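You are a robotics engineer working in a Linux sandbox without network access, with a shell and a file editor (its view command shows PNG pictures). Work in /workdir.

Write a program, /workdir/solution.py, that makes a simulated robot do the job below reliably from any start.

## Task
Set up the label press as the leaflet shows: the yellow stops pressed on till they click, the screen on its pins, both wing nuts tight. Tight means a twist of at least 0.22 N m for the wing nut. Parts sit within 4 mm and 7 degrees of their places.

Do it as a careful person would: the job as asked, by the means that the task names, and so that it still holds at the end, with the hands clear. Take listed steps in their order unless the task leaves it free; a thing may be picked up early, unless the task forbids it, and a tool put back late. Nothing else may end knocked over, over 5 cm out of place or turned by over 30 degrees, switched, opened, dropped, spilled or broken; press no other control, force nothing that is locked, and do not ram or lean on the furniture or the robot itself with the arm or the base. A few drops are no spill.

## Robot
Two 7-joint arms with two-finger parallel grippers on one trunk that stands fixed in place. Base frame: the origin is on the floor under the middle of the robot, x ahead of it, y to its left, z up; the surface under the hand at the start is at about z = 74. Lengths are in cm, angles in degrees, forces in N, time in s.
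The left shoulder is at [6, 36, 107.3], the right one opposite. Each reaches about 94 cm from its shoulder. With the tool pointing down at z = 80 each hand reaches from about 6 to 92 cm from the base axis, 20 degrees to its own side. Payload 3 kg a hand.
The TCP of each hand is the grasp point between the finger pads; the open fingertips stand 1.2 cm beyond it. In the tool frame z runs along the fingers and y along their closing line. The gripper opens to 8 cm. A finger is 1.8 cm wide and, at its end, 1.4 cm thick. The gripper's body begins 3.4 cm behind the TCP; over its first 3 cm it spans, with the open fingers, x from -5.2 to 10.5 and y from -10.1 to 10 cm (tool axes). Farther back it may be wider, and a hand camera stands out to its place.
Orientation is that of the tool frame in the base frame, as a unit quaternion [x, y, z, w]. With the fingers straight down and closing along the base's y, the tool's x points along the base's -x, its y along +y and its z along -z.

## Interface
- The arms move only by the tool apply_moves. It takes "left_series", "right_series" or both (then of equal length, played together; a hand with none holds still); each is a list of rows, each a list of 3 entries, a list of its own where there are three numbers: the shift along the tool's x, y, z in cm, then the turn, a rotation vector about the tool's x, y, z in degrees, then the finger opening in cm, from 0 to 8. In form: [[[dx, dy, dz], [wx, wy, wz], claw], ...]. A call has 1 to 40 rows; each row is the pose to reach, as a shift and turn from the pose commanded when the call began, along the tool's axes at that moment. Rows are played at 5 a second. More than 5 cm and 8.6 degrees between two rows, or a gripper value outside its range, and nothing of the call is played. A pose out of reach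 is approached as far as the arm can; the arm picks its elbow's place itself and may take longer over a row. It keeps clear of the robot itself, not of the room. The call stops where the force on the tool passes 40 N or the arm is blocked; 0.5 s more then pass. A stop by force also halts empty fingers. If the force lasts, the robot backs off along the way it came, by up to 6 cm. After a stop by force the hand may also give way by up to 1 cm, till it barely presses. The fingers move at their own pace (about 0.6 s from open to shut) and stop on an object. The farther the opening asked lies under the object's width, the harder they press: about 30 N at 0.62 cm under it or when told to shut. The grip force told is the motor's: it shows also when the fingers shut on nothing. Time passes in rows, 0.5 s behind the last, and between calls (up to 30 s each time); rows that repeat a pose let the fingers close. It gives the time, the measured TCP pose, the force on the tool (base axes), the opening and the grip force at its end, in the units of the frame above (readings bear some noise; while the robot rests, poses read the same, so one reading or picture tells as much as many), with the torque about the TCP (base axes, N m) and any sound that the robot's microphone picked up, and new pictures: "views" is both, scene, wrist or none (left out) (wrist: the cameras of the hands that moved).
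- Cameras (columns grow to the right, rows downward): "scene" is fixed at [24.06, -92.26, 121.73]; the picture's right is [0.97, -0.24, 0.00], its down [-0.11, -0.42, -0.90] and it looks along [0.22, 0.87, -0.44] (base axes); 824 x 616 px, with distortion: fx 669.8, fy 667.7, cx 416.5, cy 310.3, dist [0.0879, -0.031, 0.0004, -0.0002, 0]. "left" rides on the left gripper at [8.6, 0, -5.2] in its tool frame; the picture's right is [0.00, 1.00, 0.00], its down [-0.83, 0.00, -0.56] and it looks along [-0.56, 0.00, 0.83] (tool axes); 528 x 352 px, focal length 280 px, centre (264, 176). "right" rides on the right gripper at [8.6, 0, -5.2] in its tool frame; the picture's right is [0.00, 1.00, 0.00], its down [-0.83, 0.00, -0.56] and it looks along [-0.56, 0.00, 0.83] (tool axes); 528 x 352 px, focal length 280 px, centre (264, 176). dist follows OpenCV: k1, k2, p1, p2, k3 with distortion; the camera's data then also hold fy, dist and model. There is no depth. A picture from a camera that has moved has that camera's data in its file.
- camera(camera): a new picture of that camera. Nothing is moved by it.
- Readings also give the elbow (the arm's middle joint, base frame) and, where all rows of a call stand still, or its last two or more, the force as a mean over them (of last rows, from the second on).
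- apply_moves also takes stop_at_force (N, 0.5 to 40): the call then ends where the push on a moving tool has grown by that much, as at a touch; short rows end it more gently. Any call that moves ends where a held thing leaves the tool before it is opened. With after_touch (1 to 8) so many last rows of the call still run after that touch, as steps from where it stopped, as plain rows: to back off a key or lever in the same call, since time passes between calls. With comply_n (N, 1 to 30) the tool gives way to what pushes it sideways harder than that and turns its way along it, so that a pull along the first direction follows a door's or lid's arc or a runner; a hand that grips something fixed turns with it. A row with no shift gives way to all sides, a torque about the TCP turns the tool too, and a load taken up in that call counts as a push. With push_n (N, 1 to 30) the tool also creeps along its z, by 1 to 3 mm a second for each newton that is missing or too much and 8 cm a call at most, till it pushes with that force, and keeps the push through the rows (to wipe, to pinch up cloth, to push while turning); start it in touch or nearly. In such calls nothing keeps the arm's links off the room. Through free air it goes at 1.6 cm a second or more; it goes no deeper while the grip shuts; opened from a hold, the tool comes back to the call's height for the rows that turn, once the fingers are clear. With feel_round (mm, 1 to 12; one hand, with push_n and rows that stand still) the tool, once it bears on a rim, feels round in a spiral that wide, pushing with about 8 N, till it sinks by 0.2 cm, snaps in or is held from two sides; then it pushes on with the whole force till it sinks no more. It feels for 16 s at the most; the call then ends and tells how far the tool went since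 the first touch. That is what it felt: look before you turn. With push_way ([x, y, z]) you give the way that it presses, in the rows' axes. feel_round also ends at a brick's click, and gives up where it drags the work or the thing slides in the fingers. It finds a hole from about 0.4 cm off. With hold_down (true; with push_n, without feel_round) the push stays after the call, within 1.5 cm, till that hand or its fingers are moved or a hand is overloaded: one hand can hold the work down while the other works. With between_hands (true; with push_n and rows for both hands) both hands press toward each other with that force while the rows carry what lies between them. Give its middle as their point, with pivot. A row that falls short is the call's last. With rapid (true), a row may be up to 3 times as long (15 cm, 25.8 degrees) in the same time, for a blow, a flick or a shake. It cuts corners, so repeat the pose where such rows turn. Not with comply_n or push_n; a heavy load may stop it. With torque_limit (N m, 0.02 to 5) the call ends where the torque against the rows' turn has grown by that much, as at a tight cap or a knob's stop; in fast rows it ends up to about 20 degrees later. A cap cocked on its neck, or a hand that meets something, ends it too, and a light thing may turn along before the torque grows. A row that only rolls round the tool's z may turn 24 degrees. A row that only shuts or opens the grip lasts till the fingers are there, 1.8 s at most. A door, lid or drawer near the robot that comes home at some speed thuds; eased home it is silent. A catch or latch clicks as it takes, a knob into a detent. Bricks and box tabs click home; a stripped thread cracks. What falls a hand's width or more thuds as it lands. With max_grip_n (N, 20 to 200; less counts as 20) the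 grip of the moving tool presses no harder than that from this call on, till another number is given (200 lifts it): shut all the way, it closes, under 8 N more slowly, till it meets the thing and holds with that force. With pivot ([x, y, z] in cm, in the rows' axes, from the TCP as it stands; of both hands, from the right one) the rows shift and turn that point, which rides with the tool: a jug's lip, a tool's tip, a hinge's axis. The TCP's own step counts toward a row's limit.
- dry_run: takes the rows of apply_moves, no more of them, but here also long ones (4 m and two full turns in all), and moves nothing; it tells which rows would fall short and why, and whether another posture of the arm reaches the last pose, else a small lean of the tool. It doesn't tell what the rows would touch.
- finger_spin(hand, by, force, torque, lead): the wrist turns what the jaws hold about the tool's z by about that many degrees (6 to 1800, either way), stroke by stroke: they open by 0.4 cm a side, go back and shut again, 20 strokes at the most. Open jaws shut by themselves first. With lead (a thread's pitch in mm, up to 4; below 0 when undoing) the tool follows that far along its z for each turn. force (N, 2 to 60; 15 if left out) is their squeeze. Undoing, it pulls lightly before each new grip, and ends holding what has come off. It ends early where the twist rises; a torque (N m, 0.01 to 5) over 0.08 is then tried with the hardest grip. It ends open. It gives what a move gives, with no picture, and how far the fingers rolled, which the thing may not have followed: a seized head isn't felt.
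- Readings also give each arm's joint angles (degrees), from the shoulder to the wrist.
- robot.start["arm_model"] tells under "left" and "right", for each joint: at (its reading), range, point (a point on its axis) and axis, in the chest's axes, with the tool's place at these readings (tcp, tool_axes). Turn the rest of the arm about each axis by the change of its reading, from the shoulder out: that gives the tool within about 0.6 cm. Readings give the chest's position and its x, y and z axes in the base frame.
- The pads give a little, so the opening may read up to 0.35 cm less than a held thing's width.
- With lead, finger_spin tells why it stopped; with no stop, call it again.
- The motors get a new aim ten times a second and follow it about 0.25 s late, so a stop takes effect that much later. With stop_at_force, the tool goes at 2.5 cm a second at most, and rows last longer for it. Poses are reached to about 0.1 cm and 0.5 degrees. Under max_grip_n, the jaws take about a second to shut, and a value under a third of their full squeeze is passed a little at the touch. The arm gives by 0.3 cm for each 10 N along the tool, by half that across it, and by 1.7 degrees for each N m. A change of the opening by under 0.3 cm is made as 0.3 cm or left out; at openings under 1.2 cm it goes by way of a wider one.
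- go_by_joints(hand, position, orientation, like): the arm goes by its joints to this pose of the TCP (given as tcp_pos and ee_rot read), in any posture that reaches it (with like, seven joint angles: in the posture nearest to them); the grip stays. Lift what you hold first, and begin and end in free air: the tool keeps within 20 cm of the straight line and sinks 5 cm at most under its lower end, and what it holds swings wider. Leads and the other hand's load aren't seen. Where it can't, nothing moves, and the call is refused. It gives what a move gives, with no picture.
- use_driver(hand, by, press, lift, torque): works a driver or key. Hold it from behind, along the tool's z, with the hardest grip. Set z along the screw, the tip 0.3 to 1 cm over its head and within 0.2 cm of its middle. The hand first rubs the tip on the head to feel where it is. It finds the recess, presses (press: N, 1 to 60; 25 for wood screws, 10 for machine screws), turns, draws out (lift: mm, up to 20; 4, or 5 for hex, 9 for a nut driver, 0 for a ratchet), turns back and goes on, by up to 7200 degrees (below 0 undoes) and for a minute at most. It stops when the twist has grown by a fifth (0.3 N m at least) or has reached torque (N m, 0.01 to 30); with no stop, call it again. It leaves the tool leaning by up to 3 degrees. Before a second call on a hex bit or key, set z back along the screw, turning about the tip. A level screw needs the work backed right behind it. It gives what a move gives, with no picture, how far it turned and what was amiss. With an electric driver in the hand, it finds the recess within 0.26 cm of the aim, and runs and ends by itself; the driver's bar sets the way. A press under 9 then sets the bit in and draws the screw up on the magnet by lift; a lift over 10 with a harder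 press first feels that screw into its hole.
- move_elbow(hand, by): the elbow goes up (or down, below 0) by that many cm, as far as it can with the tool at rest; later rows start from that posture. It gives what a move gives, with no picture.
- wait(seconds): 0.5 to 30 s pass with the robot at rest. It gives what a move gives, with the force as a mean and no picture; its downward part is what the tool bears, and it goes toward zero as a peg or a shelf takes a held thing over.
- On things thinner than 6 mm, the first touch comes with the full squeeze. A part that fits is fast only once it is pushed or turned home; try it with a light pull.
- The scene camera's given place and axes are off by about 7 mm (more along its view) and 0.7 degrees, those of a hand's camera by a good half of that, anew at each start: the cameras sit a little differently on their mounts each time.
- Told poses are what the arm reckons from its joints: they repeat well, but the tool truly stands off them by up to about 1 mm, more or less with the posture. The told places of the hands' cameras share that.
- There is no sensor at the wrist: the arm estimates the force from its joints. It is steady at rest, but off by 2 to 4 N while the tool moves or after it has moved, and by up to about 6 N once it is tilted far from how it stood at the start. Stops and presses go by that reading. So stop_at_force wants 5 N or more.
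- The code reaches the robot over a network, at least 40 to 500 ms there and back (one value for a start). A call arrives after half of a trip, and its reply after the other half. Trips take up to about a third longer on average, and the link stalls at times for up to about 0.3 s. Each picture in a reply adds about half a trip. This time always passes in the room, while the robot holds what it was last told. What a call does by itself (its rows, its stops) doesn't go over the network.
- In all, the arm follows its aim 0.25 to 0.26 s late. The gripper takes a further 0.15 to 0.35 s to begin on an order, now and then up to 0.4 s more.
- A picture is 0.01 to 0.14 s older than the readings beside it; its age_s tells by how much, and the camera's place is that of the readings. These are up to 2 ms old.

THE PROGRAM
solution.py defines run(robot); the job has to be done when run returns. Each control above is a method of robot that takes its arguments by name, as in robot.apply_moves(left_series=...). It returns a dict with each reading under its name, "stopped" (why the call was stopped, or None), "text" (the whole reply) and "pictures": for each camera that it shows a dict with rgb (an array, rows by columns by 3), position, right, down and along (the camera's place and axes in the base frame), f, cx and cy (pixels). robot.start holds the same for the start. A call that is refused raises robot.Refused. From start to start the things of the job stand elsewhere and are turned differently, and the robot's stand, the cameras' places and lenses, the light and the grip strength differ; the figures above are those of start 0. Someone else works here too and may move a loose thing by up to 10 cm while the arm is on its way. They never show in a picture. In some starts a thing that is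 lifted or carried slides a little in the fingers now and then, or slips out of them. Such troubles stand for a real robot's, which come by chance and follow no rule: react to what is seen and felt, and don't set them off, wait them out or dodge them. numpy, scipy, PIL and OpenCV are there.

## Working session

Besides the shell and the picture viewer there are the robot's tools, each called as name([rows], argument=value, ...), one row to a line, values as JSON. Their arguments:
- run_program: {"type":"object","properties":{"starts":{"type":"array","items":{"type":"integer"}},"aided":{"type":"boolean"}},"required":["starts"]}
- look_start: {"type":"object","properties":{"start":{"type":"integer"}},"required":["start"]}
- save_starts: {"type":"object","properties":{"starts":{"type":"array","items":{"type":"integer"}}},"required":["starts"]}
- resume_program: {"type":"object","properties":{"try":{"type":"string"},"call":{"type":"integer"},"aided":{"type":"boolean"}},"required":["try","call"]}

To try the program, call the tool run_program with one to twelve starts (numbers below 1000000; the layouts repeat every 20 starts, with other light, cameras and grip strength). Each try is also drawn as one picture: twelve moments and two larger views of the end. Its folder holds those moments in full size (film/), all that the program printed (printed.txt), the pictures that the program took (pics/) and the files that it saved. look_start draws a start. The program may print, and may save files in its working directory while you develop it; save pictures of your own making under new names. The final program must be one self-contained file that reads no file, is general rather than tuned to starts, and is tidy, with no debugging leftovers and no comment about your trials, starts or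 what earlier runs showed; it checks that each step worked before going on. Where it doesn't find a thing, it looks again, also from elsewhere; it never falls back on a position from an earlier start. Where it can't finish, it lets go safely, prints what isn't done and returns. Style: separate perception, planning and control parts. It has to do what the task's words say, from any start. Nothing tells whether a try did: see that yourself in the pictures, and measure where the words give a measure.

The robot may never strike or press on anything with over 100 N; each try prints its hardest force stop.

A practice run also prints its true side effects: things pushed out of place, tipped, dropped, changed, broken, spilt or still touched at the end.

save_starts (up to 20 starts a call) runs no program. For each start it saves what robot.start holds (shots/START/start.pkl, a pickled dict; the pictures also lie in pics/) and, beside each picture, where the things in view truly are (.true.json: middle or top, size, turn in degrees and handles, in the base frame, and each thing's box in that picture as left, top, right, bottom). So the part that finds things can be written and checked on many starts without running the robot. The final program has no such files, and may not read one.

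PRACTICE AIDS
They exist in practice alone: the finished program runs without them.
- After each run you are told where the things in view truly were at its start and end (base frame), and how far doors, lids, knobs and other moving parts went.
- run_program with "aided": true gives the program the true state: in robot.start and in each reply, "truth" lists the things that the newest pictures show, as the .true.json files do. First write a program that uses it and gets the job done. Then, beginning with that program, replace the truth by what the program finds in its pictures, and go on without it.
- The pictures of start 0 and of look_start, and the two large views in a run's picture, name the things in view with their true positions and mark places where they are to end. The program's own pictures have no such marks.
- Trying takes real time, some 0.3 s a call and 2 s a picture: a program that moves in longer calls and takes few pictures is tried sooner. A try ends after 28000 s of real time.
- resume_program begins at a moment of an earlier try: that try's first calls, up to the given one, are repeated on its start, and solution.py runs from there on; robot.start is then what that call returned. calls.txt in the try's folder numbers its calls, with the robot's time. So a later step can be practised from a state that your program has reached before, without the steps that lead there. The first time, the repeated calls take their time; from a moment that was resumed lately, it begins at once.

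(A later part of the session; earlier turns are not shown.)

```bash
cd /workdir && cat src/42_planner.py
```

```text
# ---- Room for the hand ----

HAND_SKIN, WRIST_SKIN = HAND.skin(1.05), WRIST.skin(3.0)
BALL = unit(np.array([way for way in itertools.product((-1, -0.4, 0.4, 1), (-1, -0.4, 0.4, 1), (-1, 0))]))


@lru_cache(None)
def finger_skin(opening):
    return fingers(opening).skin(0.45)


def spread_over(poses, points):
    """The same points carried by each of many poses."""
    return points @ poses[:, :3, :3].transpose(0, 2, 1) + poses[:, None, :3, 3]


class Relief:
    """The heights of all that stands on the table, widened by several margins."""

    CELL = 0.15
    MARGINS = (0.15, 0.45, 0.9, 1.5)
    COSTS = (12.0, 4.0, 1.0, 0.0)

    def __init__(self, scene, *left_out):
        self.low = scene.low
        self.size = ((scene.high - scene.low) / self.CELL).astype(int)
        heights = np.full(self.size, TABLE, np.float32)
        for shape, pose in scene.bodies(*left_out) + scene.clutter:
            for solid in shape.solids:
                self.add(heights, solid, pose)
        sizes = [2 * round(margin / self.CELL) + 1 for margin in self.MARGINS]
        self.levels = [cv2.dilate(heights, cv2.getStructuringElement(cv2.MORPH_ELLIPSE, (size, size))) for size in sizes]

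    def cells(self, points):
        return np.clip(((points[..., :2] - self.low) / self.CELL + 0.5).astype(int), 0, self.size - 1)

    def add(self, heights, solid, pose):
        corners = self.cells(carry(pose, solid.corners))
        window = tuple(slice(low, high + 1) for low, high in zip(corners.min(0), corners.max(0)))
        points = self.low + self.CELL * np.moveaxis(np.mgrid[window], 0, 2)
        normals = solid.normals @ pose[:3, :3].T
        rise = np.where(np.abs(normals[:, 2]) < 1e-6, 1e-6, normals[:, 2])
        crossings = (solid.offsets + normals @ pose[:3, 3] - points @ normals[:, :2].T) / rise
        top, bottom = crossings[..., rise > 0].min(2), crossings[..., rise < 0].max(2)
        heights[window] = np.maximum(heights[window], np.where(top >= bottom, top, TABLE))

    def gaps(self, points, levels=slice(None)):
        """For each margin, the least height of each set of points over what lies under them."""
        cells = self.cells(points) @ (self.size[1], 1)
        return np.array([(points[..., 2] - level.take(cells)).min(-1) for level in self.levels[levels]])

    def crowding(self, tools, openings):
        """What it costs to come down to each of these poses: nothing in the open, endless where the hand would strike."""
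        body = self.gaps(spread_over(tools, HAND_SKIN), slice(1, None)) > 0.15
        body = body[[0, 0, 1, 2]] & (self.gaps(spread_over(tools, WRIST_SKIN), slice(3, None)) > 0.7)
        clear = [body & (self.gaps(spread_over(tools, finger_skin(round(opening, 1)))) > -0.03) for opening in openings]
        return np.where(clear, np.array(self.COSTS)[:, None], np.inf).min(1)

    def safe_height(self, tools, opening, load=()):
        """The least height at which all these poses pass over everything."""
        points = [finger_skin(round(opening, 1))[::4], HAND_SKIN, WRIST_SKIN] + [carry(pose, shape.skin(1.0)) for shape, pose in load]
        tools = np.array(tools)
        return (tools[:, 2, 3] - self.gaps(spread_over(tools, np.vstack(points)), slice(3, None))[0]).max()


def strain(kinematics, relief, tools):
    """What it costs the arm to stand at each of these poses. It is loth to stretch, and to reach across the trunk."""
    joints, room = kinematics.postures(np.vstack([tools, shift(z=7) @ tools]))
    links, room = kinematics.links(joints[:len(tools)]), room.reshape(2, -1).min(0)
    elbow, wrist = [spread_over(links[:, joint], kinematics.points[joint][None]) for joint in (3, 5)]
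    centres = np.concatenate([spread_over(tools, np.array([[0, 0, -20.0]])), wrist, 0.7 * wrist + 0.3 * elbow], axis=1)
    clear = relief.gaps((centres[:, :, None] + 6.5 * BALL).reshape(len(tools), -1, 3), slice(3, None))[0] > 1
    stretch = np.linalg.norm(tools[:, :2, 3] - kinematics.shoulder[:2], axis=1) - 70
    across = -np.sign(kinematics.shoulder[1]) * np.stack([tools[:, 1, 3], centres[:, 0, 1]]) - 16
    costs = np.maximum(0, 28 - room) ** 2 / 30 + 0.6 * np.maximum(0, stretch) + np.maximum(0, across.max(0)) ** 2 / 4
    return np.where(clear & (room > 3), costs, np.inf)


# ---- Ways to bring a thing to its seat ----

@dataclass
class Hold:
    """An arm's grip on a thing at one place."""
    arm: object
    grip: Grip
    tool: np.ndarray
    opening: float
    cost: float


@dataclass
class Transfer:
    thing: Thing
    take: Hold
    give: Hold
    final: bool = False
    parking: bool = False
    dragged: bool = False


def tool_poses(kind, pose, grip, giving):
    """The ways to make a grip on a thing at this pose, with the hand above it and the fingers side by side."""
    tools = pose @ kind.turns[:1 if grip.rough else None] @ grip.pose
    tipping = giving * (kind.tipping if pose[2, 2] > 0.9 else kind.toppling)
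    tools = tools[tools[:, 2, 2] < -np.cos(np.radians(min(63 + tipping, 91)))]
    skew = np.abs(tools[:, 2, 1])
    return [eased(tool, grip, kind.shape, tipping) for tool in tools[skew < min(0.45, skew.min(initial=1) + 0.1)]]


def eased(tool, grip, shape, tipping):
    """A slanted pose made more upright: a thing that is set down so tips the rest of the way by itself."""
    if not tipping or tool[2, 2] < -0.9:
        return tool
    pitch = split_turn(tool)[1][1]
    lean = tool @ turn(y=np.clip(np.clip(pitch, -27, 47) - pitch, -tipping, tipping))
    return shift(z=shape.bottom(tool @ inverse(grip.pose)) - shape.bottom(lean @ inverse(grip.pose))) @ lean


def rough_grips(thing):
    """Grips from above at any heading, also off the middle. The thing may turn in them, so they only serve to bring it into the open."""
    shape, grips = thing.kind.shape, []
    skin, tip = carry(thing.pose, thing.kind.skin), shift(z=FINGERTIP)
    low, high = skin[:, 2].min(), skin[:, 2].max()
    for yaw, pitch, aside in itertools.product(range(0, 360, 15), (0, 14, -14, 22, -22), np.linspace(-1.05, 1.05, 9)):
        height = max(low + 0.1, high - 1.4) + 0.9 * np.sin(np.radians(abs(pitch)))
        tool = flat_pose(*thing.middle[:2], height, yaw) @ tool_pose((aside * shape.radius, 0, 0), 0, pitch) @ inverse(tip)
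        points = carry(inverse(tool), skin)
        depths = np.minimum(0.9 - np.abs(points[:, 0]), FINGERTIP - points[:, 2])
        touched, held = points[depths > -0.1], points[depths > min(0.2, (high - low) / 4)]
        if len(held):
            first, last = touched[touched[:, 1].argmin()], touched[touched[:, 1].argmax()]
            width, skew = last[1] - first[1], abs(last[0] - first[0])
            cost = 12 * abs(aside) + 0.3 * abs(pitch) + (5 * skew + 25 * (width - np.ptp(held[:, 1]))) / max(width, 0.5)
            if 0.3 < width < 7 and cost < 32:
                grips.append(Grip(inverse(thing.pose) @ tool @ shift(y=(first[1] + last[1]) / 2), width, cost, rough=True))
    return grips


def least_costs(holds, further=lambda way: 0.0):
    """For each place, the cost of its best hold and of all that follows on that."""
    costs = {}
    for (place, *way), hold in holds.items():
        costs[place] = min(costs.get(place, np.inf), hold.cost + further(tuple(way)))
    return costs


class Planner:
    """Plans the moves of one thing. It may be set down on the way, to be turned over or to change hands."""

    TRANSFER_COST = 14.0
    SPARES, SPARE_COSTS = np.array([1.6, 0.8, 0.45]), np.array([0.0, 2.0, 8.0])

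    def __init__(self, scene, arms, thing, failed=(), ignored=None):
        self.scene, self.arms, self.thing, self.kind, self.failed = scene, arms, thing, thing.kind, failed
        self.relief = Relief(scene, thing, ignored)

    def holds(self, poses, grips, giving=False):
        """The best hold on the thing for each pose, arm and grip."""
        best = {}
        for number, grip in enumerate(grips):
            options = [(place, tool) for place, pose in enumerate(poses) for tool in tool_poses(self.kind, pose, grip, giving)]
            if not options:
                continue
            places, tools = map(np.array, zip(*options))
            openings = np.minimum(8, grip.width + self.SPARES)
            costs = self.relief.crowding(tools, openings) + self.SPARE_COSTS[:, None]
            free = np.isfinite(costs.min(0))
            if not free.any():
                continue
            places, tools, costs = places[free], tools[free], costs[:, free]
            for arm in self.arms:
                totals = costs.min(0) + grip.cost + strain(arm.kinematics, self.relief, tools) + self.mistrust(arm, tools)
                for index in np.argsort(-totals)[np.isinf(totals).sum():]:
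                    opening = openings[costs[:, index].argmin()]
                    best[places[index], arm, number] = Hold(arm, grip, tools[index], opening, totals[index])
        return best

    def mistrust(self, arm, tools):
        """Poses like those that went wrong cost more, and so does a camera that looks back at the robot."""
        costs = 0.3 * tools[:, 0, 0] + 0.3
        for hold in self.failed:
            near = np.linalg.norm(tools[:, :3, 3] - hold.tool[:3, 3], axis=1) < 2
            costs = costs + 15 * (hold.arm is arm) * near * (np.abs(tools - hold.tool)[:, :3, :3].max((1, 2)) < 0.4)
        return costs

    def spots(self, count, avoided=None):
        """Roomy places on the bare table, in easy reach, well apart and not far from the press."""
        points = self.scene.bare
        reach = np.array([np.linalg.norm(points - arm.kinematics.shoulder[:2], axis=1) for arm in self.arms])
        points = points[(np.abs(reach - 57) < 15).any(0)]
        taken = np.uint8(self.relief.levels[0] < TABLE + 0.05)
        room = cv2.distanceTransform(taken, cv2.DIST_L2, 3)[tuple(self.relief.cells(points).T)] * Relief.CELL
        room = np.minimum(room, [self.scene.margin(point) - 2 for point in points]) - self.kind.shape.radius
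        merit = np.minimum(room, 5) - 0.07 * np.linalg.norm(points - self.scene.press[:2, 3], axis=1)
        merit = np.where(room > 1.2, merit - 0.04 * np.linalg.norm(points - self.thing.pose[:2, 3], axis=1), -np.inf)
        if avoided is not None:
            merit[np.linalg.norm(points - avoided.middle[:2], axis=1) < 18] = -np.inf
        spots = []
        while len(spots) < count and np.isfinite(merit.max()):
            spots.append(points[merit.argmax()])
            merit[np.linalg.norm(points - spots[-1], axis=1) < 11] = -np.inf
        return spots

    def stations(self, count):
        """Poses at which the thing may be set down."""
        poses = []
        for spot, stance in itertools.product(self.spots(count), self.kind.stances):
            if stance.steady:
                yaws = range(0, 360, 30) if stance.span else [0]
                poses += [flat_pose(*spot, TABLE, yaw) @ stance.pose for yaw in yaws]
        return poses

    def toward(self, goal):
        """The next transfer on the cheapest way to the goal, or None."""
        start, finish = [self.holds([pose], self.kind.grips) for pose in (self.thing.level, goal)]
        for hold in finish.values():
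            if hold.tool[2, 2] > -0.99:
                hold.cost += np.inf if self.kind is NUTS else 25 + 50 * (hold.tool[2, 2] > -0.9)
        if not start or not finish or self.thing.askew:
            return None
        least = min(hold.cost for hold in start.values()) + min(hold.cost for hold in finish.values())
        for count, extra in ((0, 12), (2, 45), (8, np.inf)):
            cost, transfer = self.cheapest(start, finish, self.stations(count))
            if cost < least + extra:
                return transfer
        return None

    def cheapest(self, start, finish, stations):
        takes, gives = [self.holds(stations, self.kind.grips, giving) for giving in (False, True)]
        onward = {key[1:]: (hold.cost, hold, True) for key, hold in finish.items()}
        for _ in range(3):
            values = least_costs(takes, lambda way: onward.get(way, [np.inf])[0])
            for (place, *way), hold in gives.items():
                cost = hold.cost + self.TRANSFER_COST + values.get(place, np.inf)
                if cost < onward.get(tuple(way), [np.inf])[0]:
                    onward[tuple(way)] = cost, hold, False
        ways = [(hold.cost + onward[key[1:]][0], hold, *onward[key[1:]][1:]) for key, hold in start.items() if key[1:] in onward]
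        cost, *transfer = min(ways, key=lambda way: way[0], default=[np.inf])
        return cost, Transfer(self.thing, *transfer) if transfer else None

    def takes(self):
        """Holds on the thing where it is, the best first; rough ones if there are no others."""
        holds = self.holds([self.thing.level], self.kind.grips) or self.holds([self.thing.pose], rough_grips(self.thing))
        return sorted(holds.values(), key=lambda hold: hold.cost)

    def put_down(self, arm, grip, pose, avoided=None):
        """The best hold for setting the thing on a free spot, the same way up as at this pose and easy to take again; or None."""
        stance = pose if grip.rough else come_to_rest(self.kind, pose, 0.0)
        stance = shift(*-carry(stance, self.kind.shape.middle)[:2], -self.kind.shape.bottom(stance)) @ stance
        poses = [flat_pose(*spot, TABLE, yaw) @ stance for spot in self.spots(5, avoided) for yaw in range(0, 360, 30)]
        onward = least_costs(self.holds(poses, self.kind.grips))
        ways = [(hold.cost + onward.get(place, 100) + 0.03 * np.linalg.norm(hold.tool[:3, 3] - pose[:3, 3]), hold)
                for (place, *_), hold in self.holds(poses, [grip]).items() if hold.arm is arm]
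        return min(ways, key=lambda way: way[0], default=(np.inf, None))[1]

    def aside(self, avoided=None):
        """A transfer to a free spot, or None."""
        for take in self.takes()[:8]:
            give = self.put_down(take.arm, take.grip, self.thing.pose, avoided)
            if give:
                return Transfer(self.thing, take, give, parking=True)
        return None


def drawn_back(tool, distance=3.0):
    """A pose from which the fingers come in at a flatter angle than they lean at."""
    return shift(*-distance * unit(tool[:3, 2] * (2.5, 2.5, 1))) @ tool


class Dragger(Planner):
    """Plans to draw a thing that cannot be lifted into the open: pinched, or under a fingertip. The fingers may reach under things."""

    CELL = 0.3

    def __init__(self, *arguments):
        super().__init__(*arguments)
        self.low = np.r_[self.thing.middle[:2] - 18, TABLE - 1]
        grid = self.low + self.CELL * np.moveaxis(np.mgrid[:120, :120, :60], 0, 3)
        self.room = grid[..., 2] - TABLE
        for shape, pose in self.scene.bodies(self.thing) + self.scene.clutter:
            near = np.linalg.norm(grid - carry(pose, shape.middle), axis=3) < shape.radius + 1
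            if near.any():
                self.room[near] = np.minimum(self.room[near], shape.distance(carry(inverse(pose), grid[near])))

    def clearance(self, poses, points):
        cells = (spread_over(poses, points) - self.low) / self.CELL
        return ndimage.map_coordinates(self.room, np.moveaxis(cells, 2, 0), order=1, cval=1.0).min(1)

    def tightness(self, tools, opening):
        """What it costs the hand to be at each of these poses."""
        tips = self.clearance(shift(z=0.15) @ tools, finger_skin(round(opening, 1)))
        gaps = np.minimum(tips, self.clearance(tools, HAND_SKIN) - 0.25)
        return np.where(gaps > 0.12, 12 * np.maximum(0, 0.6 - gaps), np.inf)

    def ways(self):
        """Level shifts toward the open. Each costs by how hard the thing is to take, or how hemmed in, after it."""
        skin, moves = self.kind.skin, []
        least = self.clearance(self.thing.pose[None], skin)[0] - 0.15
        for way, length in itertools.product(circle(1.0, 16), (1.2, 2.5, 4.5, 6.5)):
            if self.clearance(np.array([shift(*way * part) @ self.thing.pose for part in spread(0, length, 0.4)]), skin).min() > least:
                moves.append(shift(*way * length))
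        costs = least_costs(self.holds([move @ self.thing.level for move in moves], self.kind.grips))
        walls = cv2.GaussianBlur(np.maximum(self.relief.levels[0] - self.thing.middle[2], 0), (0, 0), 2 / Relief.CELL)
        now, *later = [walls[tuple(self.relief.cells(carry(move, self.thing.middle)))] for move in [np.eye(4)] + moves]
        return [(move, min(costs.get(place, np.inf), 30 + 10 * later[place]))
                for place, move in enumerate(moves) if place in costs or later[place] < now]

    def touches(self):
        """Holds without a grip: a fingertip's end lies on the thing."""
        skin = carry(self.thing.pose, self.kind.skin)
        for yaw, pitch, roll in itertools.product(range(0, 360, 15), (0, 20, -20), (0, 20, -20, 35, -35)):
            depths = skin @ tool_pose((0, 0, 0), yaw, pitch, roll)[:3, 2]
            top = skin[depths < depths.min() + 0.15]
            tool = tool_pose(top[np.linalg.norm(top - top.mean(0), axis=1).argmin()], yaw, pitch, roll)
            for (opening, y), x in itertools.product([(0.0, 0.6), (0.0, -0.6), (8.0, 4.5), (8.0, -4.5)], (0, 0.5, -0.5)):
                yield Hold(None, None, tool @ shift(x, y, -FINGERTIP), opening, 25 + 0.4 * np.hypot(pitch, roll) + 6 * abs(x))

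    def pinches(self):
        for grip in rough_grips(self.thing):
            yield Hold(None, grip, self.thing.pose @ grip.pose, min(8.0, grip.width + 0.7), grip.cost)

    def passable(self, hold, move):
        """True if the hand can come in, make the move and leave again."""
        path = path_between(hold.tool, move @ hold.tool, step=0.8)
        path += [drawn_back(hold.tool, back) for back in (1, 2)] + [shift(z=up) @ drawn_back(hold.tool) for up in (0, 1, 2, 3, 5)]
        path += [shift(z=up) @ drawn_back(move @ hold.tool, 1.0) for up in (0, 1, 2, 3, 5)]
        path = np.array(path)
        return np.isfinite(self.tightness(path, hold.opening)).all() and self.relief.gaps(spread_over(path, WRIST_SKIN))[1].min() > 0.7

    def plan(self):
        """The best drag, or None. Under a fingertip, a thing that can roll follows only along its axis."""
        holds = [replace(hold, cost=hold.cost + self.tightness(hold.tool[None], hold.opening)[0])
                 for hold in itertools.chain(self.pinches(), self.touches())]
        holds = sorted((hold for hold in holds if np.isfinite(hold.cost)), key=lambda hold: hold.cost)[:120]
        axis = self.thing.pose[:3, 2] * (self.kind.twins > 2 and abs(self.thing.pose[2, 2]) < 0.5)
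        options, ways, tools = [], self.ways(), np.array([hold.tool for hold in holds])
        for arm in self.arms if holds else []:
            for hold, cost in zip(holds, strain(arm.kinematics, self.relief, tools) + self.mistrust(arm, tools)):
                for move, after in ways if np.isfinite(cost) else []:
                    rolling = (hold.grip is None) * abs(np.cross(unit(move[:3, 3]), axis)[2])
                    options.append((hold.cost + cost + after + 90 * rolling, replace(hold, arm=arm), move))
        for _, hold, move in sorted(options, key=lambda option: option[0]):
            if self.passable(hold, move):
                return Transfer(self.thing, hold, replace(hold, tool=move @ hold.tool), dragged=True)
        return None


def next_transfer(scene, arms, things, goal, failed):
    """What to move so that one of these things gets to the goal: itself if it can be, else what is in its way."""
    for choose in (lambda planner: planner.toward(goal), lambda planner: not planner.thing.parked and planner.aside()):
        for thing in things:
            transfer = choose(Planner(scene, arms, thing, failed))
            if transfer:
                return transfer
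    for thing in things:
        for other in [] if Planner(scene, arms, thing, failed).takes() else scene.neighbours(thing, 14):
            if Planner(scene, arms, thing, failed, other).takes():
                transfer = Planner(scene, arms, other, failed).aside(thing)
                if transfer:
                    return transfer
    return next(filter(None, (Dragger(scene, arms, thing, failed).plan() for thing in things)), None)
```

```bash
cd /workdir && cat src/52_job.py src/54_fitter.py src/58_run.py
```

```text
class Workplace:
    """Both arms, of which one works while the other waits aside, and what they have seen."""

    SURVEY = [(40, 56, 22), (64, 54, 15), (64, 32, 15), (40, 32, 22), (40, 8, 22), (64, 8, 15)]
    TOUR = [(0, 25, 2, 26), (-45, -5, 0, 22), (40, 0, 3, 24), (90, 0, 12, 22), (125, 25, 4, 24), (170, 0, 3, 22)]
    GLANCES = [(0, (20, 8, -4)), (80, (-8, 4, 16)), (-80, (-8, 4, 16)), (150, (8, 20, -4)), (-20, (-8, 4))]
    NOOKS = [(0, 0), (17, 0)]
    SWINGS = (0, 20, -20)

    def __init__(self, robot):
        self.arms = [Arm(robot, "left"), Arm(robot, "right")]
        self.scene, self.working, self.overlooks = None, None, 0

    def by_readiness(self):
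        return sorted(self.arms, key=lambda arm: arm is not self.working)

    def go(self, arm, goal, load=None):
        """Brings the tool to a pose over all that is in the way."""
        if self.working is not arm:
            self.park()
            self.working = arm
        if self.scene is None:
            return arm.move(goal)
        relief = Relief(self.scene, load and load.thing)
        bodies, clearance = ([(load.thing.kind.shape, load.pose)], 2.0) if load else ([], 3.0)
        for last_try in (False, True):
            if arm.cramped():
                arm.unwind()
            try:
                return arm.travel(route(arm.kinematics, relief, arm.pose, goal, arm.opening, bodies, clearance))
            except Setback:
                if last_try or not arm.cramped():
                    raise

    def park(self):
        arm = self.working
        if arm is not None:
            self.go(arm, tool_pose((42, 58 * arm.outward, 103)))
            self.working = None

    def look_from(self, arm, pose):
        """A picture from a pose, in a list that is empty if the arm does not get there."""
        try:
            self.go(arm, pose)
        except Setback:
            return []
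        return [arm.look()]

    def overlook(self):
        """Pictures of the whole table, at other angles than the last time."""
        yaw = self.SWINGS[self.overlooks % len(self.SWINGS)]
        self.overlooks += 1
        views = [view for arm in self.by_readiness() for x, y, pitch in self.SURVEY
                 for view in self.look_from(arm, tool_pose((x, y * arm.outward, 102.5), yaw, pitch))]
        if {view.camera for view in views} != {arm.camera for arm in self.arms}:
            raise Setback("an arm cannot look over the table")
        return views

    def tour(self, arm, press, swing):
        """Pictures of the press from many sides."""
        views = []
        for yaw, pitch, ahead, distance in self.TOUR:
            poses = [viewing_pose(carry(press, (ahead, aside * arm.outward, 2)), distance, swing - arm.outward * yaw, pitch * share)
                     for aside in (0, 4, 8, 12) for share in (1, 0.4, 0)]
            poses = [pose for pose, room in zip(poses, arm.kinematics.postures(poses)[1]) if room > 8]
            views += self.look_from(arm, poses[0]) if poses else []
        return views

    def find_press(self):
        """The press's rough pose, and the pictures that it was found in."""
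        views = []
        for _ in self.SWINGS:
            views += self.overlook()
            for arm in self.arms:
                arm.camera.table_colour = table_colour([view for view in views if view.camera is arm.camera])
            found = Chart(views, (20, -45), (100, 45), 0.5).find(PRESSES.stances[0].patches, TABLE, np.arange(-45, 46, 3), 20)
            if found:
                return found[0][1], views
        raise Setback("the press is not in sight")

    def adjust(self, arm):
        """Corrects an arm's camera by the press. Gives the press's pose as that arm reckons it."""
        views = []
        for swing in self.SWINGS:
            views += self.tour(arm, self.scene.press, swing)
            pose = calibrate(arm.camera, views, self.scene.press)
            if pose is not None:
                return pose
            arm.camera.correction = np.eye(4)
        raise Setback("the pictures of the press do not agree")

    def get_to_know(self):
        """Finds the press, corrects both cameras by it, and finds all the rest."""
        for arm in self.arms:
            self.working = arm
            arm.move(at_height(arm.pose, 104))
            self.park()
        press, views = self.find_press()
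        self.scene = Scene(press)
        self.scene.survey(views)
        sightings = {arm: self.adjust(arm) for arm in self.by_readiness()}
        mean = sum(sightings.values()) / 2
        self.scene = Scene(flat_pose(*mean[:2, 3], TABLE, heading(mean[:, 0])))
        for arm, pose in sightings.items():
            arm.rebase(self.scene.press[:3, 3] - pose[:3, 3])
        self.scene.survey([view.renewed() for view in views])

    def look_at(self, target, yaws, distance, pitches):
        """A picture of a point, in a list that is empty if no arm gets there."""
        choice = vantage(self.scene, self.by_readiness(), target, yaws, distance, pitches)
        return self.look_from(*choice) if choice else []

    def look_near(self, kind, around):
        """Looks for a missing thing near a point, from more sides and closer till it is clearly seen. True if it is there."""
        views, thing, target, distance = [], None, around, 31
        for yaw, pitches in self.GLANCES:
            views += self.look_at(target, yaw + np.array([0, 20, -20, 40, -40]), distance, pitches)
            thing = self.scene.search(kind, views, around, 16) if len(views) > 1 else None
            if thing and thing.quality > Scene.CLEAR and len(views) > 2 * thing.askew:
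                break
            target, distance = (thing.middle, 17 + kind.shape.radius) if thing and thing.quality > Scene.SURE else (around, 31)
        return self.scene.add(thing, views)

    def find_again(self, kind, around=None):
        """Looks for a missing thing near a point, then all over the table, and then on and behind the press."""
        if around is not None and self.look_near(kind, around):
            return
        self.scene.survey(self.overlook())
        for x, y in self.NOOKS:
            if not self.scene.missing(kind) or self.look_near(kind, carry(self.scene.press, (x, y, 2))):
                return

    def inspect(self, thing):
        """Looks at a stop's end, to tell which way its hole points. True if that is the other way than was thought."""
        axis = thing.pose[:3, 2]
        yaws = [heading(axis) + back + aside for aside in (0, 20, -20, 40, -40) for back in (0, 180)]
        views = self.look_at(thing.middle, yaws, 19, (-8, 4) if abs(axis[2]) < 0.5 else (20, 8))
        if views:
            self.recheck(thing, views)
        return axis @ thing.pose[:3, 2] < 0

    def recheck(self, thing, views):
        """Brings a loose thing's pose up to date, unless it is hidden."""
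        others = self.scene.bodies(thing)
        if is_hidden(views, thing, others):
            return
        seen = settle(views, thing, others, 0.5 + 0.15 * thing.kind.shape.radius, doubt=0.35)
        if seen.quality < Scene.SURE:
            raise Lost(thing)
        thing.pose, thing.quality = seen.pose, seen.quality
        orient(thing, views, others)

    def confirm(self, part):
        """True if a part is seen where it was put: from where the hand is, or else from either side."""
        def shown(views):
            pose, quality = fit_pose(views, part.kind.shape, part.pose, freedom(0.2, 0.2), self.scene.bodies(part), (5, 3, 2, 2))
            return quality > 0.42 and np.linalg.norm(pose[:3, 3] - part.pose[:3, 3]) < 0.5

        return shown([self.working.look()]) or any(
            shown(self.look_at(part.middle, yaw + np.array([0, 30, -30]), 16 + part.kind.shape.radius, (10, 0))) for yaw in (60, -60))


@dataclass
class Load:
    """A thing in a hand: how it was taken, its pose in the tool frame and a picture of it then."""
    thing: Thing
    hold: Hold
    pose: np.ndarray
    view: View


class Fitter:
    """Takes the parts one by one and fits them."""

    ROUNDS, SEARCHES = 30, 5
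    HOVER = 6.0
    TOUCH = 8.0

    def __init__(self, place):
        self.place, self.scene = place, place.scene
        self.failed, self.load, self.slides = [], None, 0

    def install(self, seat):
        """Fits one part, with new tries after each setback."""
        trouble, self.slides, overlooks = None, 0, self.place.overlooks
        for _ in range(self.ROUNDS):
            if self.place.overlooks - overlooks >= self.SEARCHES:
                break
            try:
                if trouble:
                    self.recover(trouble)
                    trouble = None
                if self.scene.occupant(seat):
                    return self.finish(self.scene.occupant(seat))
                self.advance(seat)
            except TROUBLES as setback:
                trouble = setback
        raise trouble or Setback(f"the {seat.kind.name} could not be brought to its place")

    def advance(self, seat):
        """Makes the next transfer on the way to filling a seat."""
        if not self.scene.loose(seat.kind):
            self.place.find_again(seat.kind)
        transfer = next_transfer(self.scene, self.place.by_readiness(), self.scene.loose(seat.kind),
                                 self.scene.press @ seat.pose, self.failed)
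        if transfer is None:
            self.scene.survey(self.place.overlook())
            raise Setback(f"no {seat.kind.name} was found where it can be taken")
        if transfer.dragged:
            self.failed.append(transfer.take)
            self.drag(transfer)
        if transfer.thing.kind is STOPS and transfer.thing.certainty < 1 and not transfer.take.grip.rough:
            if self.place.inspect(transfer.thing):
                return
        with self.trying(transfer.take):
            self.take(transfer.thing, transfer.take)
        with self.trying(transfer.give):
            if transfer.final:
                self.mount(transfer.give, seat)
            else:
                self.set_down(transfer.give)
        transfer.thing.parked = transfer.parking

    def finish(self, part):
        """A stop has clicked by now. A nut is yet to be tightened, and any other part to be seen in its place."""
        if part.kind is NUTS:
            part.pose = Wrench(self.place.working, part.pose).tighten()
        elif part.kind is not STOPS and not self.place.confirm(part):
            raise Lost(part)

    @contextmanager
    def trying(self, hold):
        """A hold that ends in a setback is remembered, so that others are tried first."""
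        self.failed.append(hold)
        yield
        self.failed.pop()

    def recover(self, trouble):
        """Frees the hand, and finds what went astray."""
        lost = trouble if isinstance(trouble, Lost) else None
        if self.load:
            try:
                self.put_away()
            except Lost as slipped:
                lost = slipped
        if lost:
            self.scene.forget(lost.thing)
            self.place.find_again(lost.thing.kind, lost.around)

    def put_away(self):
        """Sets what is in the hand on a free spot."""
        load, arm = self.load, self.load.hold.arm
        self.check_grip()
        planner = Planner(self.scene, [arm], load.thing, self.failed)
        hold = planner.put_down(arm, load.hold.grip, arm.pose @ inverse(load.hold.grip.pose)) or load.hold
        load.thing.certainty = 0.0
        with self.trying(hold):
            self.set_down(hold, 2.5)

    # ---- Taking and carrying ----

    def take(self, thing, hold):
        """Looks at the thing on the way down to it, grips it, and notes how it sits in the hand."""
        arm, kind, others = hold.arm, thing.kind, self.scene.bodies(thing)
        planned = hold.tool @ inverse(hold.grip.pose)
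        thing.pose, arm.opening = planned, hold.opening
        self.place.go(arm, shift(z=self.HOVER) @ hold.tool)
        views = [arm.look()]
        self.place.recheck(thing, views)

        def aim():
            return (thing.pose if hold.grip.rough else thing.level) @ hold.grip.pose

        if np.abs(aim() - hold.tool)[:3, :3].max() > 0.4:
            raise Setback(f"the {kind.name} lies turned another way")
        if arm.lower(shift(z=2.4) @ aim(), self.TOUCH, slow=0) > 0.4:
            raise Lost(thing)
        views.append(arm.look())
        spin = kind.spin(thing.pose)
        thing.pose = fit_pose(views, kind.shape, thing.pose, freedom(0.3, 0.3, 0.15, yaw=spin), others)[0]
        clarity = fit_pose(views[1:], kind.shape, thing.pose, freedom(0.05, 0.05), others, (2,))[1]
        if clarity < 0.2 and not is_hidden(views[1:], thing, others):
            raise Lost(thing)
        feel = 0.45 * (kind is WASHERS or len(thing.rolls) > 1)
        if arm.lower(shift(z=-feel) @ aim(), self.TOUCH, slow=0.6 + feel) > feel + 0.3:
            arm.release(hold.opening)
            raise Lost(thing)
        if feel:
            arm.play([at_height(arm.pose, arm.measured[2, 3] + 0.04)])
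        arm.set_opening(0)
        if not (arm.gap > 0.5 if hold.grip.rough else -0.6 < arm.gap - hold.grip.width < 0.3):
            arm.release(hold.opening)
            raise Lost(thing)
        view = arm.look()
        miss = carry(inverse(view.tool), aim()[:3, 3])
        pose = view.tool @ shift(miss[0], 0, miss[2]) @ inverse(aim()) @ thing.pose
        if spin and not hold.grip.rough:
            pose = fit_pose([view], kind.shape, pose, freedom(0.2, 0.2, yaw=spin / 2), others, (6, 4, 3, 2))[0]
        self.load = Load(thing, replace(hold, tool=view.tool), inverse(view.tool) @ pose, view)

    def drag(self, transfer):
        """Draws a thing into the open, where it has to be found anew."""
        hold, arm = transfer.take, transfer.take.arm
        move, arm.opening = transfer.give.tool @ inverse(hold.tool), hold.opening
        self.place.go(arm, shift(z=self.HOVER) @ drawn_back(hold.tool))
        if arm.lower(drawn_back(hold.tool), self.TOUCH, slow=0) < 0.4:
            beyond = [] if hold.grip else path_between(hold.tool, shift(z=-0.8) @ hold.tool, step=0.15)
            arm.probe(path_between(arm.pose, hold.tool, step=0.2) + beyond, self.TOUCH)
            if hold.grip:
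                arm.set_opening(0)
                arm.play(path_between(arm.pose, shift(z=0.1) @ move @ arm.pose, step=0.3), stop_at_force=20)
                arm.set_opening(hold.opening)
            else:
                arm.play([arm.pose] * 4 + path_between(arm.pose, move @ arm.pose, step=0.3), push_n=self.TOUCH)
            arm.pose = arm.measured.copy()
            arm.play(path_between(arm.pose, drawn_back(arm.pose, 1.0), step=0.4))
        raise Lost(transfer.thing, carry(move, transfer.thing.middle))

    def check_grip(self):
        """Makes sure that the fingers still hold something."""
        load, arm = self.load, self.load.hold.arm
        if arm.gap < 0.25:
            self.load = None
            raise Lost(load.thing, np.r_[arm.pose[:2, 3], TABLE + 1])

    def carry_to(self, tool):
        load, arm = self.load, self.load.hold.arm
        try:
            self.place.go(arm, tool, load)
        except Setback:
            arm.read(arm.robot.wait(seconds=1.0))
            self.check_grip()
            raise

    def look_at_load(self):
        """A picture with the load in it. One that has slid is to be taken anew, unless that has not helped."""
        self.check_grip()
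        load, shape = self.load, self.load.thing.kind.shape
        view = load.hold.arm.look()
        if has_slid(load.view, view, shape, load.pose):
            self.slides += 1
            if self.slides % 3:
                raise Setback(f"the {load.thing.kind.name} has slid in the fingers")
        view.load = [(shape, view.tool @ load.pose)]
        return view

    def set_down(self, hold, leeway=1.3):
        """Puts the load down. As it may have sunk or swung in the fingers, it may meet its support sooner than expected."""
        load, arm, kind = self.load, hold.arm, self.load.thing.kind
        support = kind.shape.bottom(hold.tool @ inverse(hold.grip.pose))
        tool = shift(z=support - kind.shape.bottom(hold.tool @ load.pose)) @ hold.tool
        self.carry_to(shift(z=self.HOVER) @ tool)
        short = arm.lower(shift(z=-0.15) @ tool, self.TOUCH, slow=0.9)
        self.check_grip()
        if short > leeway + 0.15 * kind.shape.radius:
            self.scene.rule_out(tool[:3, 3])
            raise Setback(f"the spot for the {kind.name} is taken")
        load.thing.pose, load.thing.askew, self.load = come_to_rest(kind, arm.measured @ load.pose, support), False, None
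        arm.release(hold.opening)

    # ---- Fitting ----

    def mount(self, hold, seat):
        """Looks at the press on the way down to the seat, and brings the load home."""
        load, arm, thing = self.load, hold.arm, self.load.thing
        target = inverse(self.scene.press) @ hold.tool @ inverse(hold.grip.pose)
        if seat.kind is NUTS:
            target = target @ turn(z=arm.kinematics.winding(hold.tool) + Wrench.REACH)
        tool = self.scene.press @ target @ inverse(load.pose)
        self.carry_to(shift(z=seat.guided + 5.0) @ tool)
        views = [self.look_at_load()]
        if arm.lower(shift(z=seat.guided + 1.2) @ tool, self.TOUCH, slow=0) > 0.4:
            raise Setback(f"the way to the {thing.kind.name}'s place is blocked")
        views.append(self.look_at_load())
        press = fit_pose(views, PRESS, self.scene.press, freedom(0.3, 0.3, 0.2, yaw=0.3), self.scene.bodies(thing)[1:])[0]
        if not any(self.insert(press @ target, seat, feeling) for feeling in (seat.kind is not NUTS, True)):
            raise Setback(f"the {thing.kind.name} does not go into its place")
        thing.pose, thing.seat, self.load = self.scene.press @ target, seat, None
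        if seat.kind is not NUTS:
            arm.release(hold.opening)

    def insert(self, home, seat, feeling):
        """One try at bringing the load to this pose. True if it went."""
        arm, back = self.load.hold.arm, inverse(self.load.pose)
        above = shift(z=seat.guided + 0.4) @ home @ back
        clear = at_height(arm.pose, above[2, 3])
        arm.play(path_between(arm.pose, clear, step=0.45) + path_between(clear, above))
        self.check_grip()
        arm.pose, arm.heard = arm.measured.copy(), ""
        if seat.kind is SQUEEGEES:
            home = self.dip_corner(home, seat.guided)
        else:
            home = self.enter(home @ back, seat.guided, feeling) @ home
        self.check_grip()
        if seat.kind is NUTS:
            return Wrench(arm, home).engage()
        tool = home @ back
        for force in (self.TOUCH, 18):
            if 0.25 < (arm.measured - tool)[2, 3] < seat.guided - 0.35:
                arm.lower(tool, force, seat.guided)
        self.check_grip()
        short = (arm.measured - tool)[2, 3]
        return short < 0.75 and self.press_home(arm) if seat.kind is STOPS else short < 0.5

    def enter(self, tool, depth, feeling=True):
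        """Lowers the load onto its pin or into its slot. On a rim it feels for the way in. Gives how far aside that lay."""
        arm = self.load.hold.arm
        if arm.lower(tool, self.TOUCH, depth) < depth - 0.35 or not feeling:
            return np.eye(4)
        arm.feel_round()
        return shift(*(arm.measured - tool)[:2, 3])

    def dip_corner(self, home, depth):
        """Starts a blade in its slot: one corner first, along to the slot's end, then the other. Gives its home as it was felt."""
        arm, back = self.load.hold.arm, inverse(self.load.pose)

        def tool(end, along, tilt, height=-0.7):
            corner = shift(x=end * SQUEEGEE.corners[:, 0].max())
            return home @ shift(end * along, 0, depth + height) @ corner @ turn(y=end * tilt) @ inverse(corner) @ back

        end = min((1, -1), key=lambda end: tool(end, 0, 7)[2, 2])
        arm.move(tool(end, -0.5, 7, 0.4))
        home = home @ shift(y=self.enter(tool(end, -0.5, 7), 0.8)[:3, 3] @ home[:3, 1])
        if (arm.measured - tool(end, -0.5, 7))[2, 3] < 0.45:
            arm.play(path_between(arm.pose, tool(end, 0.25, 7), step=0.15) + [tool(end, 0.25, tilt) for tilt in spread(6, 0, 0.75)]
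                     + [tool(end, 0.05, 0, -1.0)], stop_at_force=25)
        return home

    @staticmethod
    def press_home(arm):
        """Pushes a stop till it clicks."""
        for force in (28, 35):
            if "snap" not in arm.heard:
                arm.lower(shift(z=-1.3) @ arm.pose, force, slow=1.3, tries=1)
        return "snap" in arm.heard


class Wrench:
    """Turns a wing nut down its stud."""

    REACH, LEAD = 100.0, 50.0
    TORQUE = 0.5

    def __init__(self, arm, nut):
        self.arm, self.axis = arm, nut[:3, 3]

    def engage(self):
        """Starts the held nut on its thread. True if a light pull then shows it to be fast."""
        arm = self.arm
        arm.play([shift(z=-0.12) @ arm.measured])
        jammed = arm.spin(self.axis, 2 * self.REACH, 8, torque_limit=self.TORQUE)
        arm.relax()
        start = arm.pose
        fast = arm.probe(path_between(start, shift(z=0.6) @ start, step=0.1), 8)
        if fast and not jammed:
            arm.play([start])
            return True
        arm.spin(self.axis, -self.REACH - arm.kinematics.winding(arm.pose), 8)
        return False

    def stroke(self, angle, step):
        """True if the nut's twist stopped the stroke."""
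        return "torque" in (self.arm.spin(self.arm.pose[:3, 3], angle, step, torque_limit=self.TORQUE) or "")

    def tighten(self):
        """The open fingers push the wings round, half a turn at a time, till the twist stops them twice in a row. Gives the nut's pose."""
        arm, play = self.arm, 67.0
        arm.set_opening(5.4)
        arm.move(tool_pose(self.axis + (0, 0, FINGERTIP + 0.6), tool_yaw(arm.pose)))
        for _ in range(18):
            wound = arm.kinematics.winding(arm.pose)
            back = play + 180 * (wound - play > 40)
            arm.spin(arm.pose[:3, 3], -back, 22)
            arm.set_opening(2.2)
            if self.stroke(self.REACH - wound + back, 12) and self.stroke(45, 3):
                arm.release(3.2)
                return flat_pose(*self.axis, tool_yaw(arm.pose) - self.LEAD)
            arm.set_opening(5.4)
            play = 20.0
        arm.release(5.4)
        raise Setback("the wing nut does not get tight")


def run(robot):
    place, fitter, left = Workplace(robot), None, list(SEATS)
    try:
        place.get_to_know()
        fitter = Fitter(place)
        while left:
            fitter.install(left[0])
            left.pop(0)
        print("The press is set up.")
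    except TROUBLES as setback:
        print(f"Stopped, as {setback}. Not done: {', '.join(seat.kind.name for seat in left)}.")
    for _ in range(3):
        with suppress(*TROUBLES):
            if fitter and fitter.load:
                fitter.put_away()
            place.park()
```

```bash
cd /workdir && cat src/33_things.py src/32_detection.py; cat dev/regress.py; cat dev/lib.py
```

```text
@dataclass(eq=False)
class Thing:
    kind: Kind
    pose: np.ndarray
    quality: float = 0.0
    certainty: float = 0.0
    seat: Seat = None
    askew: bool = False
    parked: bool = False

    @property
    def body(self):
        return self.kind.shape, self.pose

    @property
    def middle(self):
        return carry(self.pose, self.kind.shape.middle)

    @property
    def rolls(self):
        """The poses to which it may roll, the level one first."""
        roll = wrap(heading(self.pose[2]), 180)
        if self.askew or not self.kind.rock or abs(self.pose[2, 2]) > 0.2 or abs(roll) > 1.5 * self.kind.rock:
            return [self.pose]
        return [self.pose @ turn(z=roll + angle) for angle in (0, self.kind.rock, -self.kind.rock)]

    @property
    def level(self):
        return self.rolls[0]


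def come_to_rest(kind, pose, support):
    """The pose that a thing takes when it is let go at this one."""
    ups = [twin[:3, :3] @ stance.pose[2, :3] for stance in kind.stances for twin in kind.turns]
    up = pose[:3, :3] @ max(ups, key=lambda up: pose[2, :3] @ up)
    pose = twisted(pose, np.r_[0, 0, 0, np.degrees(np.cross(up, UP))])
    return shift(z=support - kind.shape.bottom(pose)) @ pose


def views_of(views, point, count):
    """The views that show this point most finely."""
    ranked = []
    for view in views:
        pixel, depth = view.project(point)
        if view.shows(pixel, depth, 8) and not view.finger_cover[int(pixel[1]), int(pixel[0])]:
            ranked.append((np.linalg.norm(point - view.pose[:3, 3]), view))
    return [view for _, view in sorted(ranked, key=lambda entry: entry[0])[:count]]


def is_hidden(views, thing, blockers):
    """True if other things cover most of its edges."""
    shown, whole = [sum(scan.count for scan in scan_edges(views, *thing.body, 1, others)) for others in (blockers, ())]
    return shown < 0.3 * whole


def colour_match(views, kind, pose, blockers):
    """1 where enough of the thing's outline is filled with its colour, 0 where next to none is."""
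    shown = total = 0.0
    for view in views:
        inside = view.cover(kind.shape, pose) & ~view.finger_cover
        for shape, place in blockers:
            if inside.any() and shape.hides(carry(inverse(place) @ pose, [kind.shape.middle]), carry(inverse(place), view.pose[:3, 3]))[0]:
                inside &= ~view.cover(shape, place)
        shown, total = shown + view.masks[kind.colour][inside].sum(dtype=float), total + inside.sum()
    return ramp(shown / max(total, 1), 0.1, 0.55)


def settle(views, thing, blockers, slack, doubt=1.0):
    """The thing, shifted and turned on its support to fit the views. A wrong colour lowers its quality by the doubt at most."""
    kind, spin, options = thing.kind, thing.kind.spin(thing.pose), []
    for guess in thing.rolls:
        guess = search_pose(views, kind.shape, guess, freedom(slack, slack, yaw=spin), blockers)
        pose, quality = fit_pose(views, kind.shape, guess, freedom(0.3, 0.3, yaw=spin), blockers, (3, 2, 2))
        options.append(replace(thing, pose=pose, quality=max(quality - doubt, quality * colour_match(views, kind, pose, blockers))))
    return max(options, key=lambda option: option.quality)


def gap_to(bodies, kind, pose):
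    """How far a thing at this pose hangs over the table and these bodies; below 0 where it would sink into them."""
    skin = carry(pose, kind.skin)
    return min([skin[:, 2].min() - TABLE] + [shape.distance(carry(inverse(place), skin)).min() for shape, place in bodies
                                             if np.linalg.norm(carry(place, shape.middle) - skin[0]) < shape.radius + 2 * kind.shape.radius])


def settle_freely(views, kind, pose, blockers):
    """A thing that may lean on anything, fitted to the views."""
    slack, spin = 0.5 + 0.08 * kind.shape.radius, min(12.0, 40 / kind.shape.radius)
    pose = search_pose(views, kind.shape, pose, freedom(slack, slack, slack), blockers)
    pose, quality = fit_pose(views, kind.shape, pose, freedom(0.4, 0.4, 0.4, spin, spin), blockers, (7, 5, 4, 3, 2, 2))
    trust = ramp(abs(gap_to(blockers, kind, pose)), 0.7, 0.25) * (colour_match(views, kind, pose, blockers) if quality > 0.2 else 1)
    if quality * trust > 0.2:
        trust *= ramp(borrowed_share(views, kind.shape, pose, blockers) / quality, 0.8, 0.4)
    return Thing(kind, pose, quality * trust, askew=True)


def tumble(views, thing, blockers):
    """The best fit of a thing, tried at leans all round its pose."""
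    views, centre = views_of(views, thing.middle, 4), shift(*thing.middle)
    leans = np.vstack([(0, 0), circle(12.0, 6), circle(28.0, 10)])
    return max((settle_freely(views, thing.kind, centre @ turn(*lean) @ inverse(centre) @ thing.pose, blockers) for lean in leans),
               key=lambda option: option.quality)


def likely_poses(chart, kind, support, count):
    """Where the chart has this kind's colours, for each of its stances: (score, pose)."""
    for stance in kind.stances:
        yaws = np.arange(-stance.span / 2, stance.span / 2, min(20, 60 // kind.shape.radius)) if stance.span else [0]
        for score, place in chart.find(stance.patches, support, yaws, 0.9 * kind.shape.radius, count):
            yield score, place @ stance.pose


def find_things(chart, kind, supports, blockers, count):
    """What the chart offers of this kind, the likeliest first. One that fits badly may be leaning on something."""
    found = []
    for score, pose in itertools.chain(*[likely_poses(chart, kind, support, count + 2) for support in supports]):
        thing = settle(views_of(chart.views, carry(pose, kind.shape.middle), 4), Thing(kind, pose), blockers, chart.cell + 0.15)
        thing.quality *= np.sqrt(min(1.0, 1.25 * score))
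        found.append(thing)
    best = []
    for thing in sorted(found, key=lambda thing: -thing.quality):
        if all(np.linalg.norm(thing.middle - other.middle) > 0.9 * kind.shape.radius for other in best):
            best.append(thing)
    for rank, thing in enumerate(best[:count]):
        if kind.grips and thing.quality < (0.65 if kind.shape.radius > 4 else 0.3):
            leaning_thing = tumble(chart.views, thing, blockers)
            if leaning_thing.quality > max(0.5, thing.quality + 0.15):
                best[rank] = leaning_thing
    return best


# ---- Colours ----

def table_colour(views):
    """The table's colour for one camera, as the logarithms of red / green, blue / green and green."""
    pixels = np.vstack([view.tints[::4, ::4][~view.finger_cover[::4, ::4]] for view in views])
    blueness = pixels[:, 1] - pixels[:, 0]
    pixels = pixels[(blueness > 0.03) & (blueness < 0.6) & (pixels[:, 0] < 0.03) & (pixels[:, 1] > -0.02) & (pixels[:, 2] > 4)]
    return np.median(pixels, axis=0)


def ramp(values, start, end):
    return np.clip((values - start) / (end - start), 0, 1)


def colour_masks(view):
    """How surely each pixel has each of the colours that matter."""
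    red, blue, light = np.moveaxis(view.tints - view.camera.table_colour.astype(np.float32), 2, 0)
    warmth = red - blue
    table = ramp(np.abs(warmth), 0.16, 0.08) * ramp(np.abs(red + blue), 0.16, 0.08) * ramp(light, -1.1, -0.8)
    yellow = ramp(blue + 1.3 * red, -0.2, -0.36) * ramp(blue, -0.45, -0.65) * ramp(red, -0.05, 0.05)
    glare = ramp(view.rgb[..., 0].astype(np.float32), 238, 250)
    glint = np.maximum(ramp(light, 0.2, 0.35), glare) * ramp(warmth, 0.1, 0.2) * ramp(red, 0.3, 0.22)
    return {
        "table": table,
        "other": 1 - table,
        "red": ramp(red + 0.8 * blue, 0.25, 0.4) * ramp(red, 0.35, 0.5),
        "wood": ramp(blue, -0.25, -0.35) * ramp(red + 0.12 * glare, 0.15, 0.25) * ramp(red + 0.8 * blue, 0.4, 0.25) * (1 - yellow),
        "yellow": yellow,
        "brass": np.maximum(yellow, glint),
        "green": ramp(red, -0.2, -0.35) * ramp(blue, 0.1, 0.0),
        "pale": ramp(warmth, 0.06, 0.12) * ramp(warmth, 0.62, 0.5) * ramp(light, -0.7, -0.4) * ramp(red, -0.05, 0.0),
        "dark": np.maximum(ramp(light, -0.6, -0.9), ramp(red, 0.02, 0.07) * ramp(light, 0.0, -0.25))
                * ramp(warmth, 0.4, 0.27) * ramp(red, -0.2, -0.1),
    }


# ---- Finding things in a chart of the table ----

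class Chart:
    """Views laid over each other on a grid, as seen from above."""

    def __init__(self, views, low, high, cell, blockers=()):
        self.views, self.low, self.cell = views, np.array(low, float), cell
        self.weights = [view.weight * ~np.any([view.finger_cover] + [view.cover(*blocker) for blocker in blockers], axis=0)
                        for view in views]
        self.size = np.ceil((np.array(high) - low) / cell).astype(int)
        self.points = self.low + cell * np.dstack(np.meshgrid(*map(np.arange, self.size)))
        self.layers = {}
        self.allowed = np.ones(self.size[::-1], bool)

    def keep_within(self, polygon, margin):
        inside = cv2.fillConvexPoly(np.zeros(self.allowed.shape, np.uint8), np.int32((polygon - self.low) / self.cell), 1)
        self.allowed = cv2.distanceTransform(inside, cv2.DIST_L2, 3) * self.cell > margin

    def lay(self, view, image, height):
        """A picture as it falls on the level plane at this height."""
        back = inverse(view.pose)
        lens = np.array([[view.focal, 0, view.centre[0]], [0, view.focal, view.centre[1]], [0, 0, 1]])
        plane = np.c_[back[:3, :2] * self.cell, carry(back, (*self.low, height))]
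        return cv2.warpPerspective(image.astype(np.float32), lens @ plane, tuple(self.size),
                                   flags=cv2.INTER_LINEAR | cv2.WARP_INVERSE_MAP)

    def layer(self, colour, height):
        """The share of the views that show this colour at each cell, and how well the cell is seen."""
        if (colour, height) not in self.layers:
            seen = sum(self.lay(view, weight, height) for view, weight in zip(self.views, self.weights))
            shown = sum(self.lay(view, weight * view.masks[colour], height) for view, weight in zip(self.views, self.weights))
            self.layers[colour, height] = shown / (seen + 1e-3), seen
        return self.layers[colour, height]

    def stencil(self, patch, yaw):
        """A patch's inside and the halo round it."""
        corners = patch.polygon @ turn(z=yaw)[:2, :2].T / self.cell
        half = int(np.abs(corners).max() + patch.halo / self.cell) + 2
        inside = np.zeros((2 * half + 1,) * 2, np.uint8)
        cv2.fillPoly(inside, [np.round((corners + half) * 16).astype(np.int32)], 1, shift=4)
        gap = cv2.distanceTransform(1 - inside, cv2.DIST_L2, 3) * self.cell
        return inside.astype(np.float32), ((gap > 0.4 * patch.halo) & (gap <= patch.halo)).astype(np.float32)

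    def score(self, patches, support, yaw):
        total = 0.0
        for patch in patches:
            layer = self.layer(patch.colour, support + patch.height)[0]
            inside, halo = self.stencil(patch, yaw)
            total = total + cv2.filter2D(layer, -1, inside / inside.sum() - halo / max(1, halo.sum()), borderType=cv2.BORDER_CONSTANT)
        return total / len(patches)

    def find(self, patches, support, yaws, spacing, count=6, least=0.3):
        """The best places for a thing with these patches: (score, pose)."""
        scores = np.array([self.score(patches, support, yaw) for yaw in yaws])
        best, found = scores.max(0) * self.allowed, []
        while len(found) < count and best.max() > least:
            cell = np.unravel_index(best.argmax(), best.shape)
            found.append((best[cell], flat_pose(*self.points[cell], support, yaws[scores[(slice(None), *cell)].argmax()])))
            best[np.linalg.norm(self.points - self.points[cell], axis=2) < spacing] = 0
        return found
import os; os.environ['OMP_NUM_THREADS']=os.environ['OPENBLAS_NUM_THREADS']='1'
exec(open('/workdir/dev/load.py').read())
cv2.setNumThreads(1)
from multiprocessing import Pool
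def one(s):
    views,cams,truth,P=ready(s); sc=Scene(P); t0=time.time(); sc.survey([v.renewed() for v in views if v.tag=='survey']); o=[]
    for kind in Scene.ORDER:
        if sc.missing(kind): o.append(f'MISSING {kind.name}')
    for t in sc.things:
        c=[q['centre'] for q in truth if t.kind.name.split()[-1] in q['name'] and 'centre' in q]
        if t.kind.grips and c:
            d=np.linalg.norm(np.array(c)-t.middle,axis=1).min()
            if d>.55 or t.quality<.45 or t.askew: o.append(f"{t.kind.name} d{d:.1f} q{t.quality:.2f}{' askew'*t.askew}")
        if t.kind is NUTS and abs(t.pose[2,2])>.5: o.append(f'nut up {t.pose[2,2]:.1f}')
    pickle.dump((P,[(t.kind.name,t.pose) for t in sc.things],[c.solids[0].polygon for c,_ in sc.clutter],sc.edge,sc.bare),open(f'/tmp/scene{s}.pkl','wb'))
    return s,f'{time.time()-t0:.0f}s',o
for r in Pool(2).map(one,list(map(int,sys.argv[1:])) or range(20),1): print(*r)
exec(open('/workdir/dev/st.py').read())
def srch(run,n):
    f,tr=pickle.load(open(f'/workdir/runs/{run}/search_{n}.pkl','rb'))
    return _build(f,{})
def grid(ims,cols,out='/tmp/a.png'):
    h=max(i.shape[0] for i in ims); w=max(i.shape[1] for i in ims)
    ims=[np.pad(i,((0,h-i.shape[0]),(0,w-i.shape[1]),(0,0))) for i in ims]
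    ims+=[np.zeros_like(ims[0])]*(-len(ims)%cols)
    cv2.imwrite(out,np.vstack([np.hstack(ims[i:i+cols]) for i in range(0,len(ims),cols)]))
```

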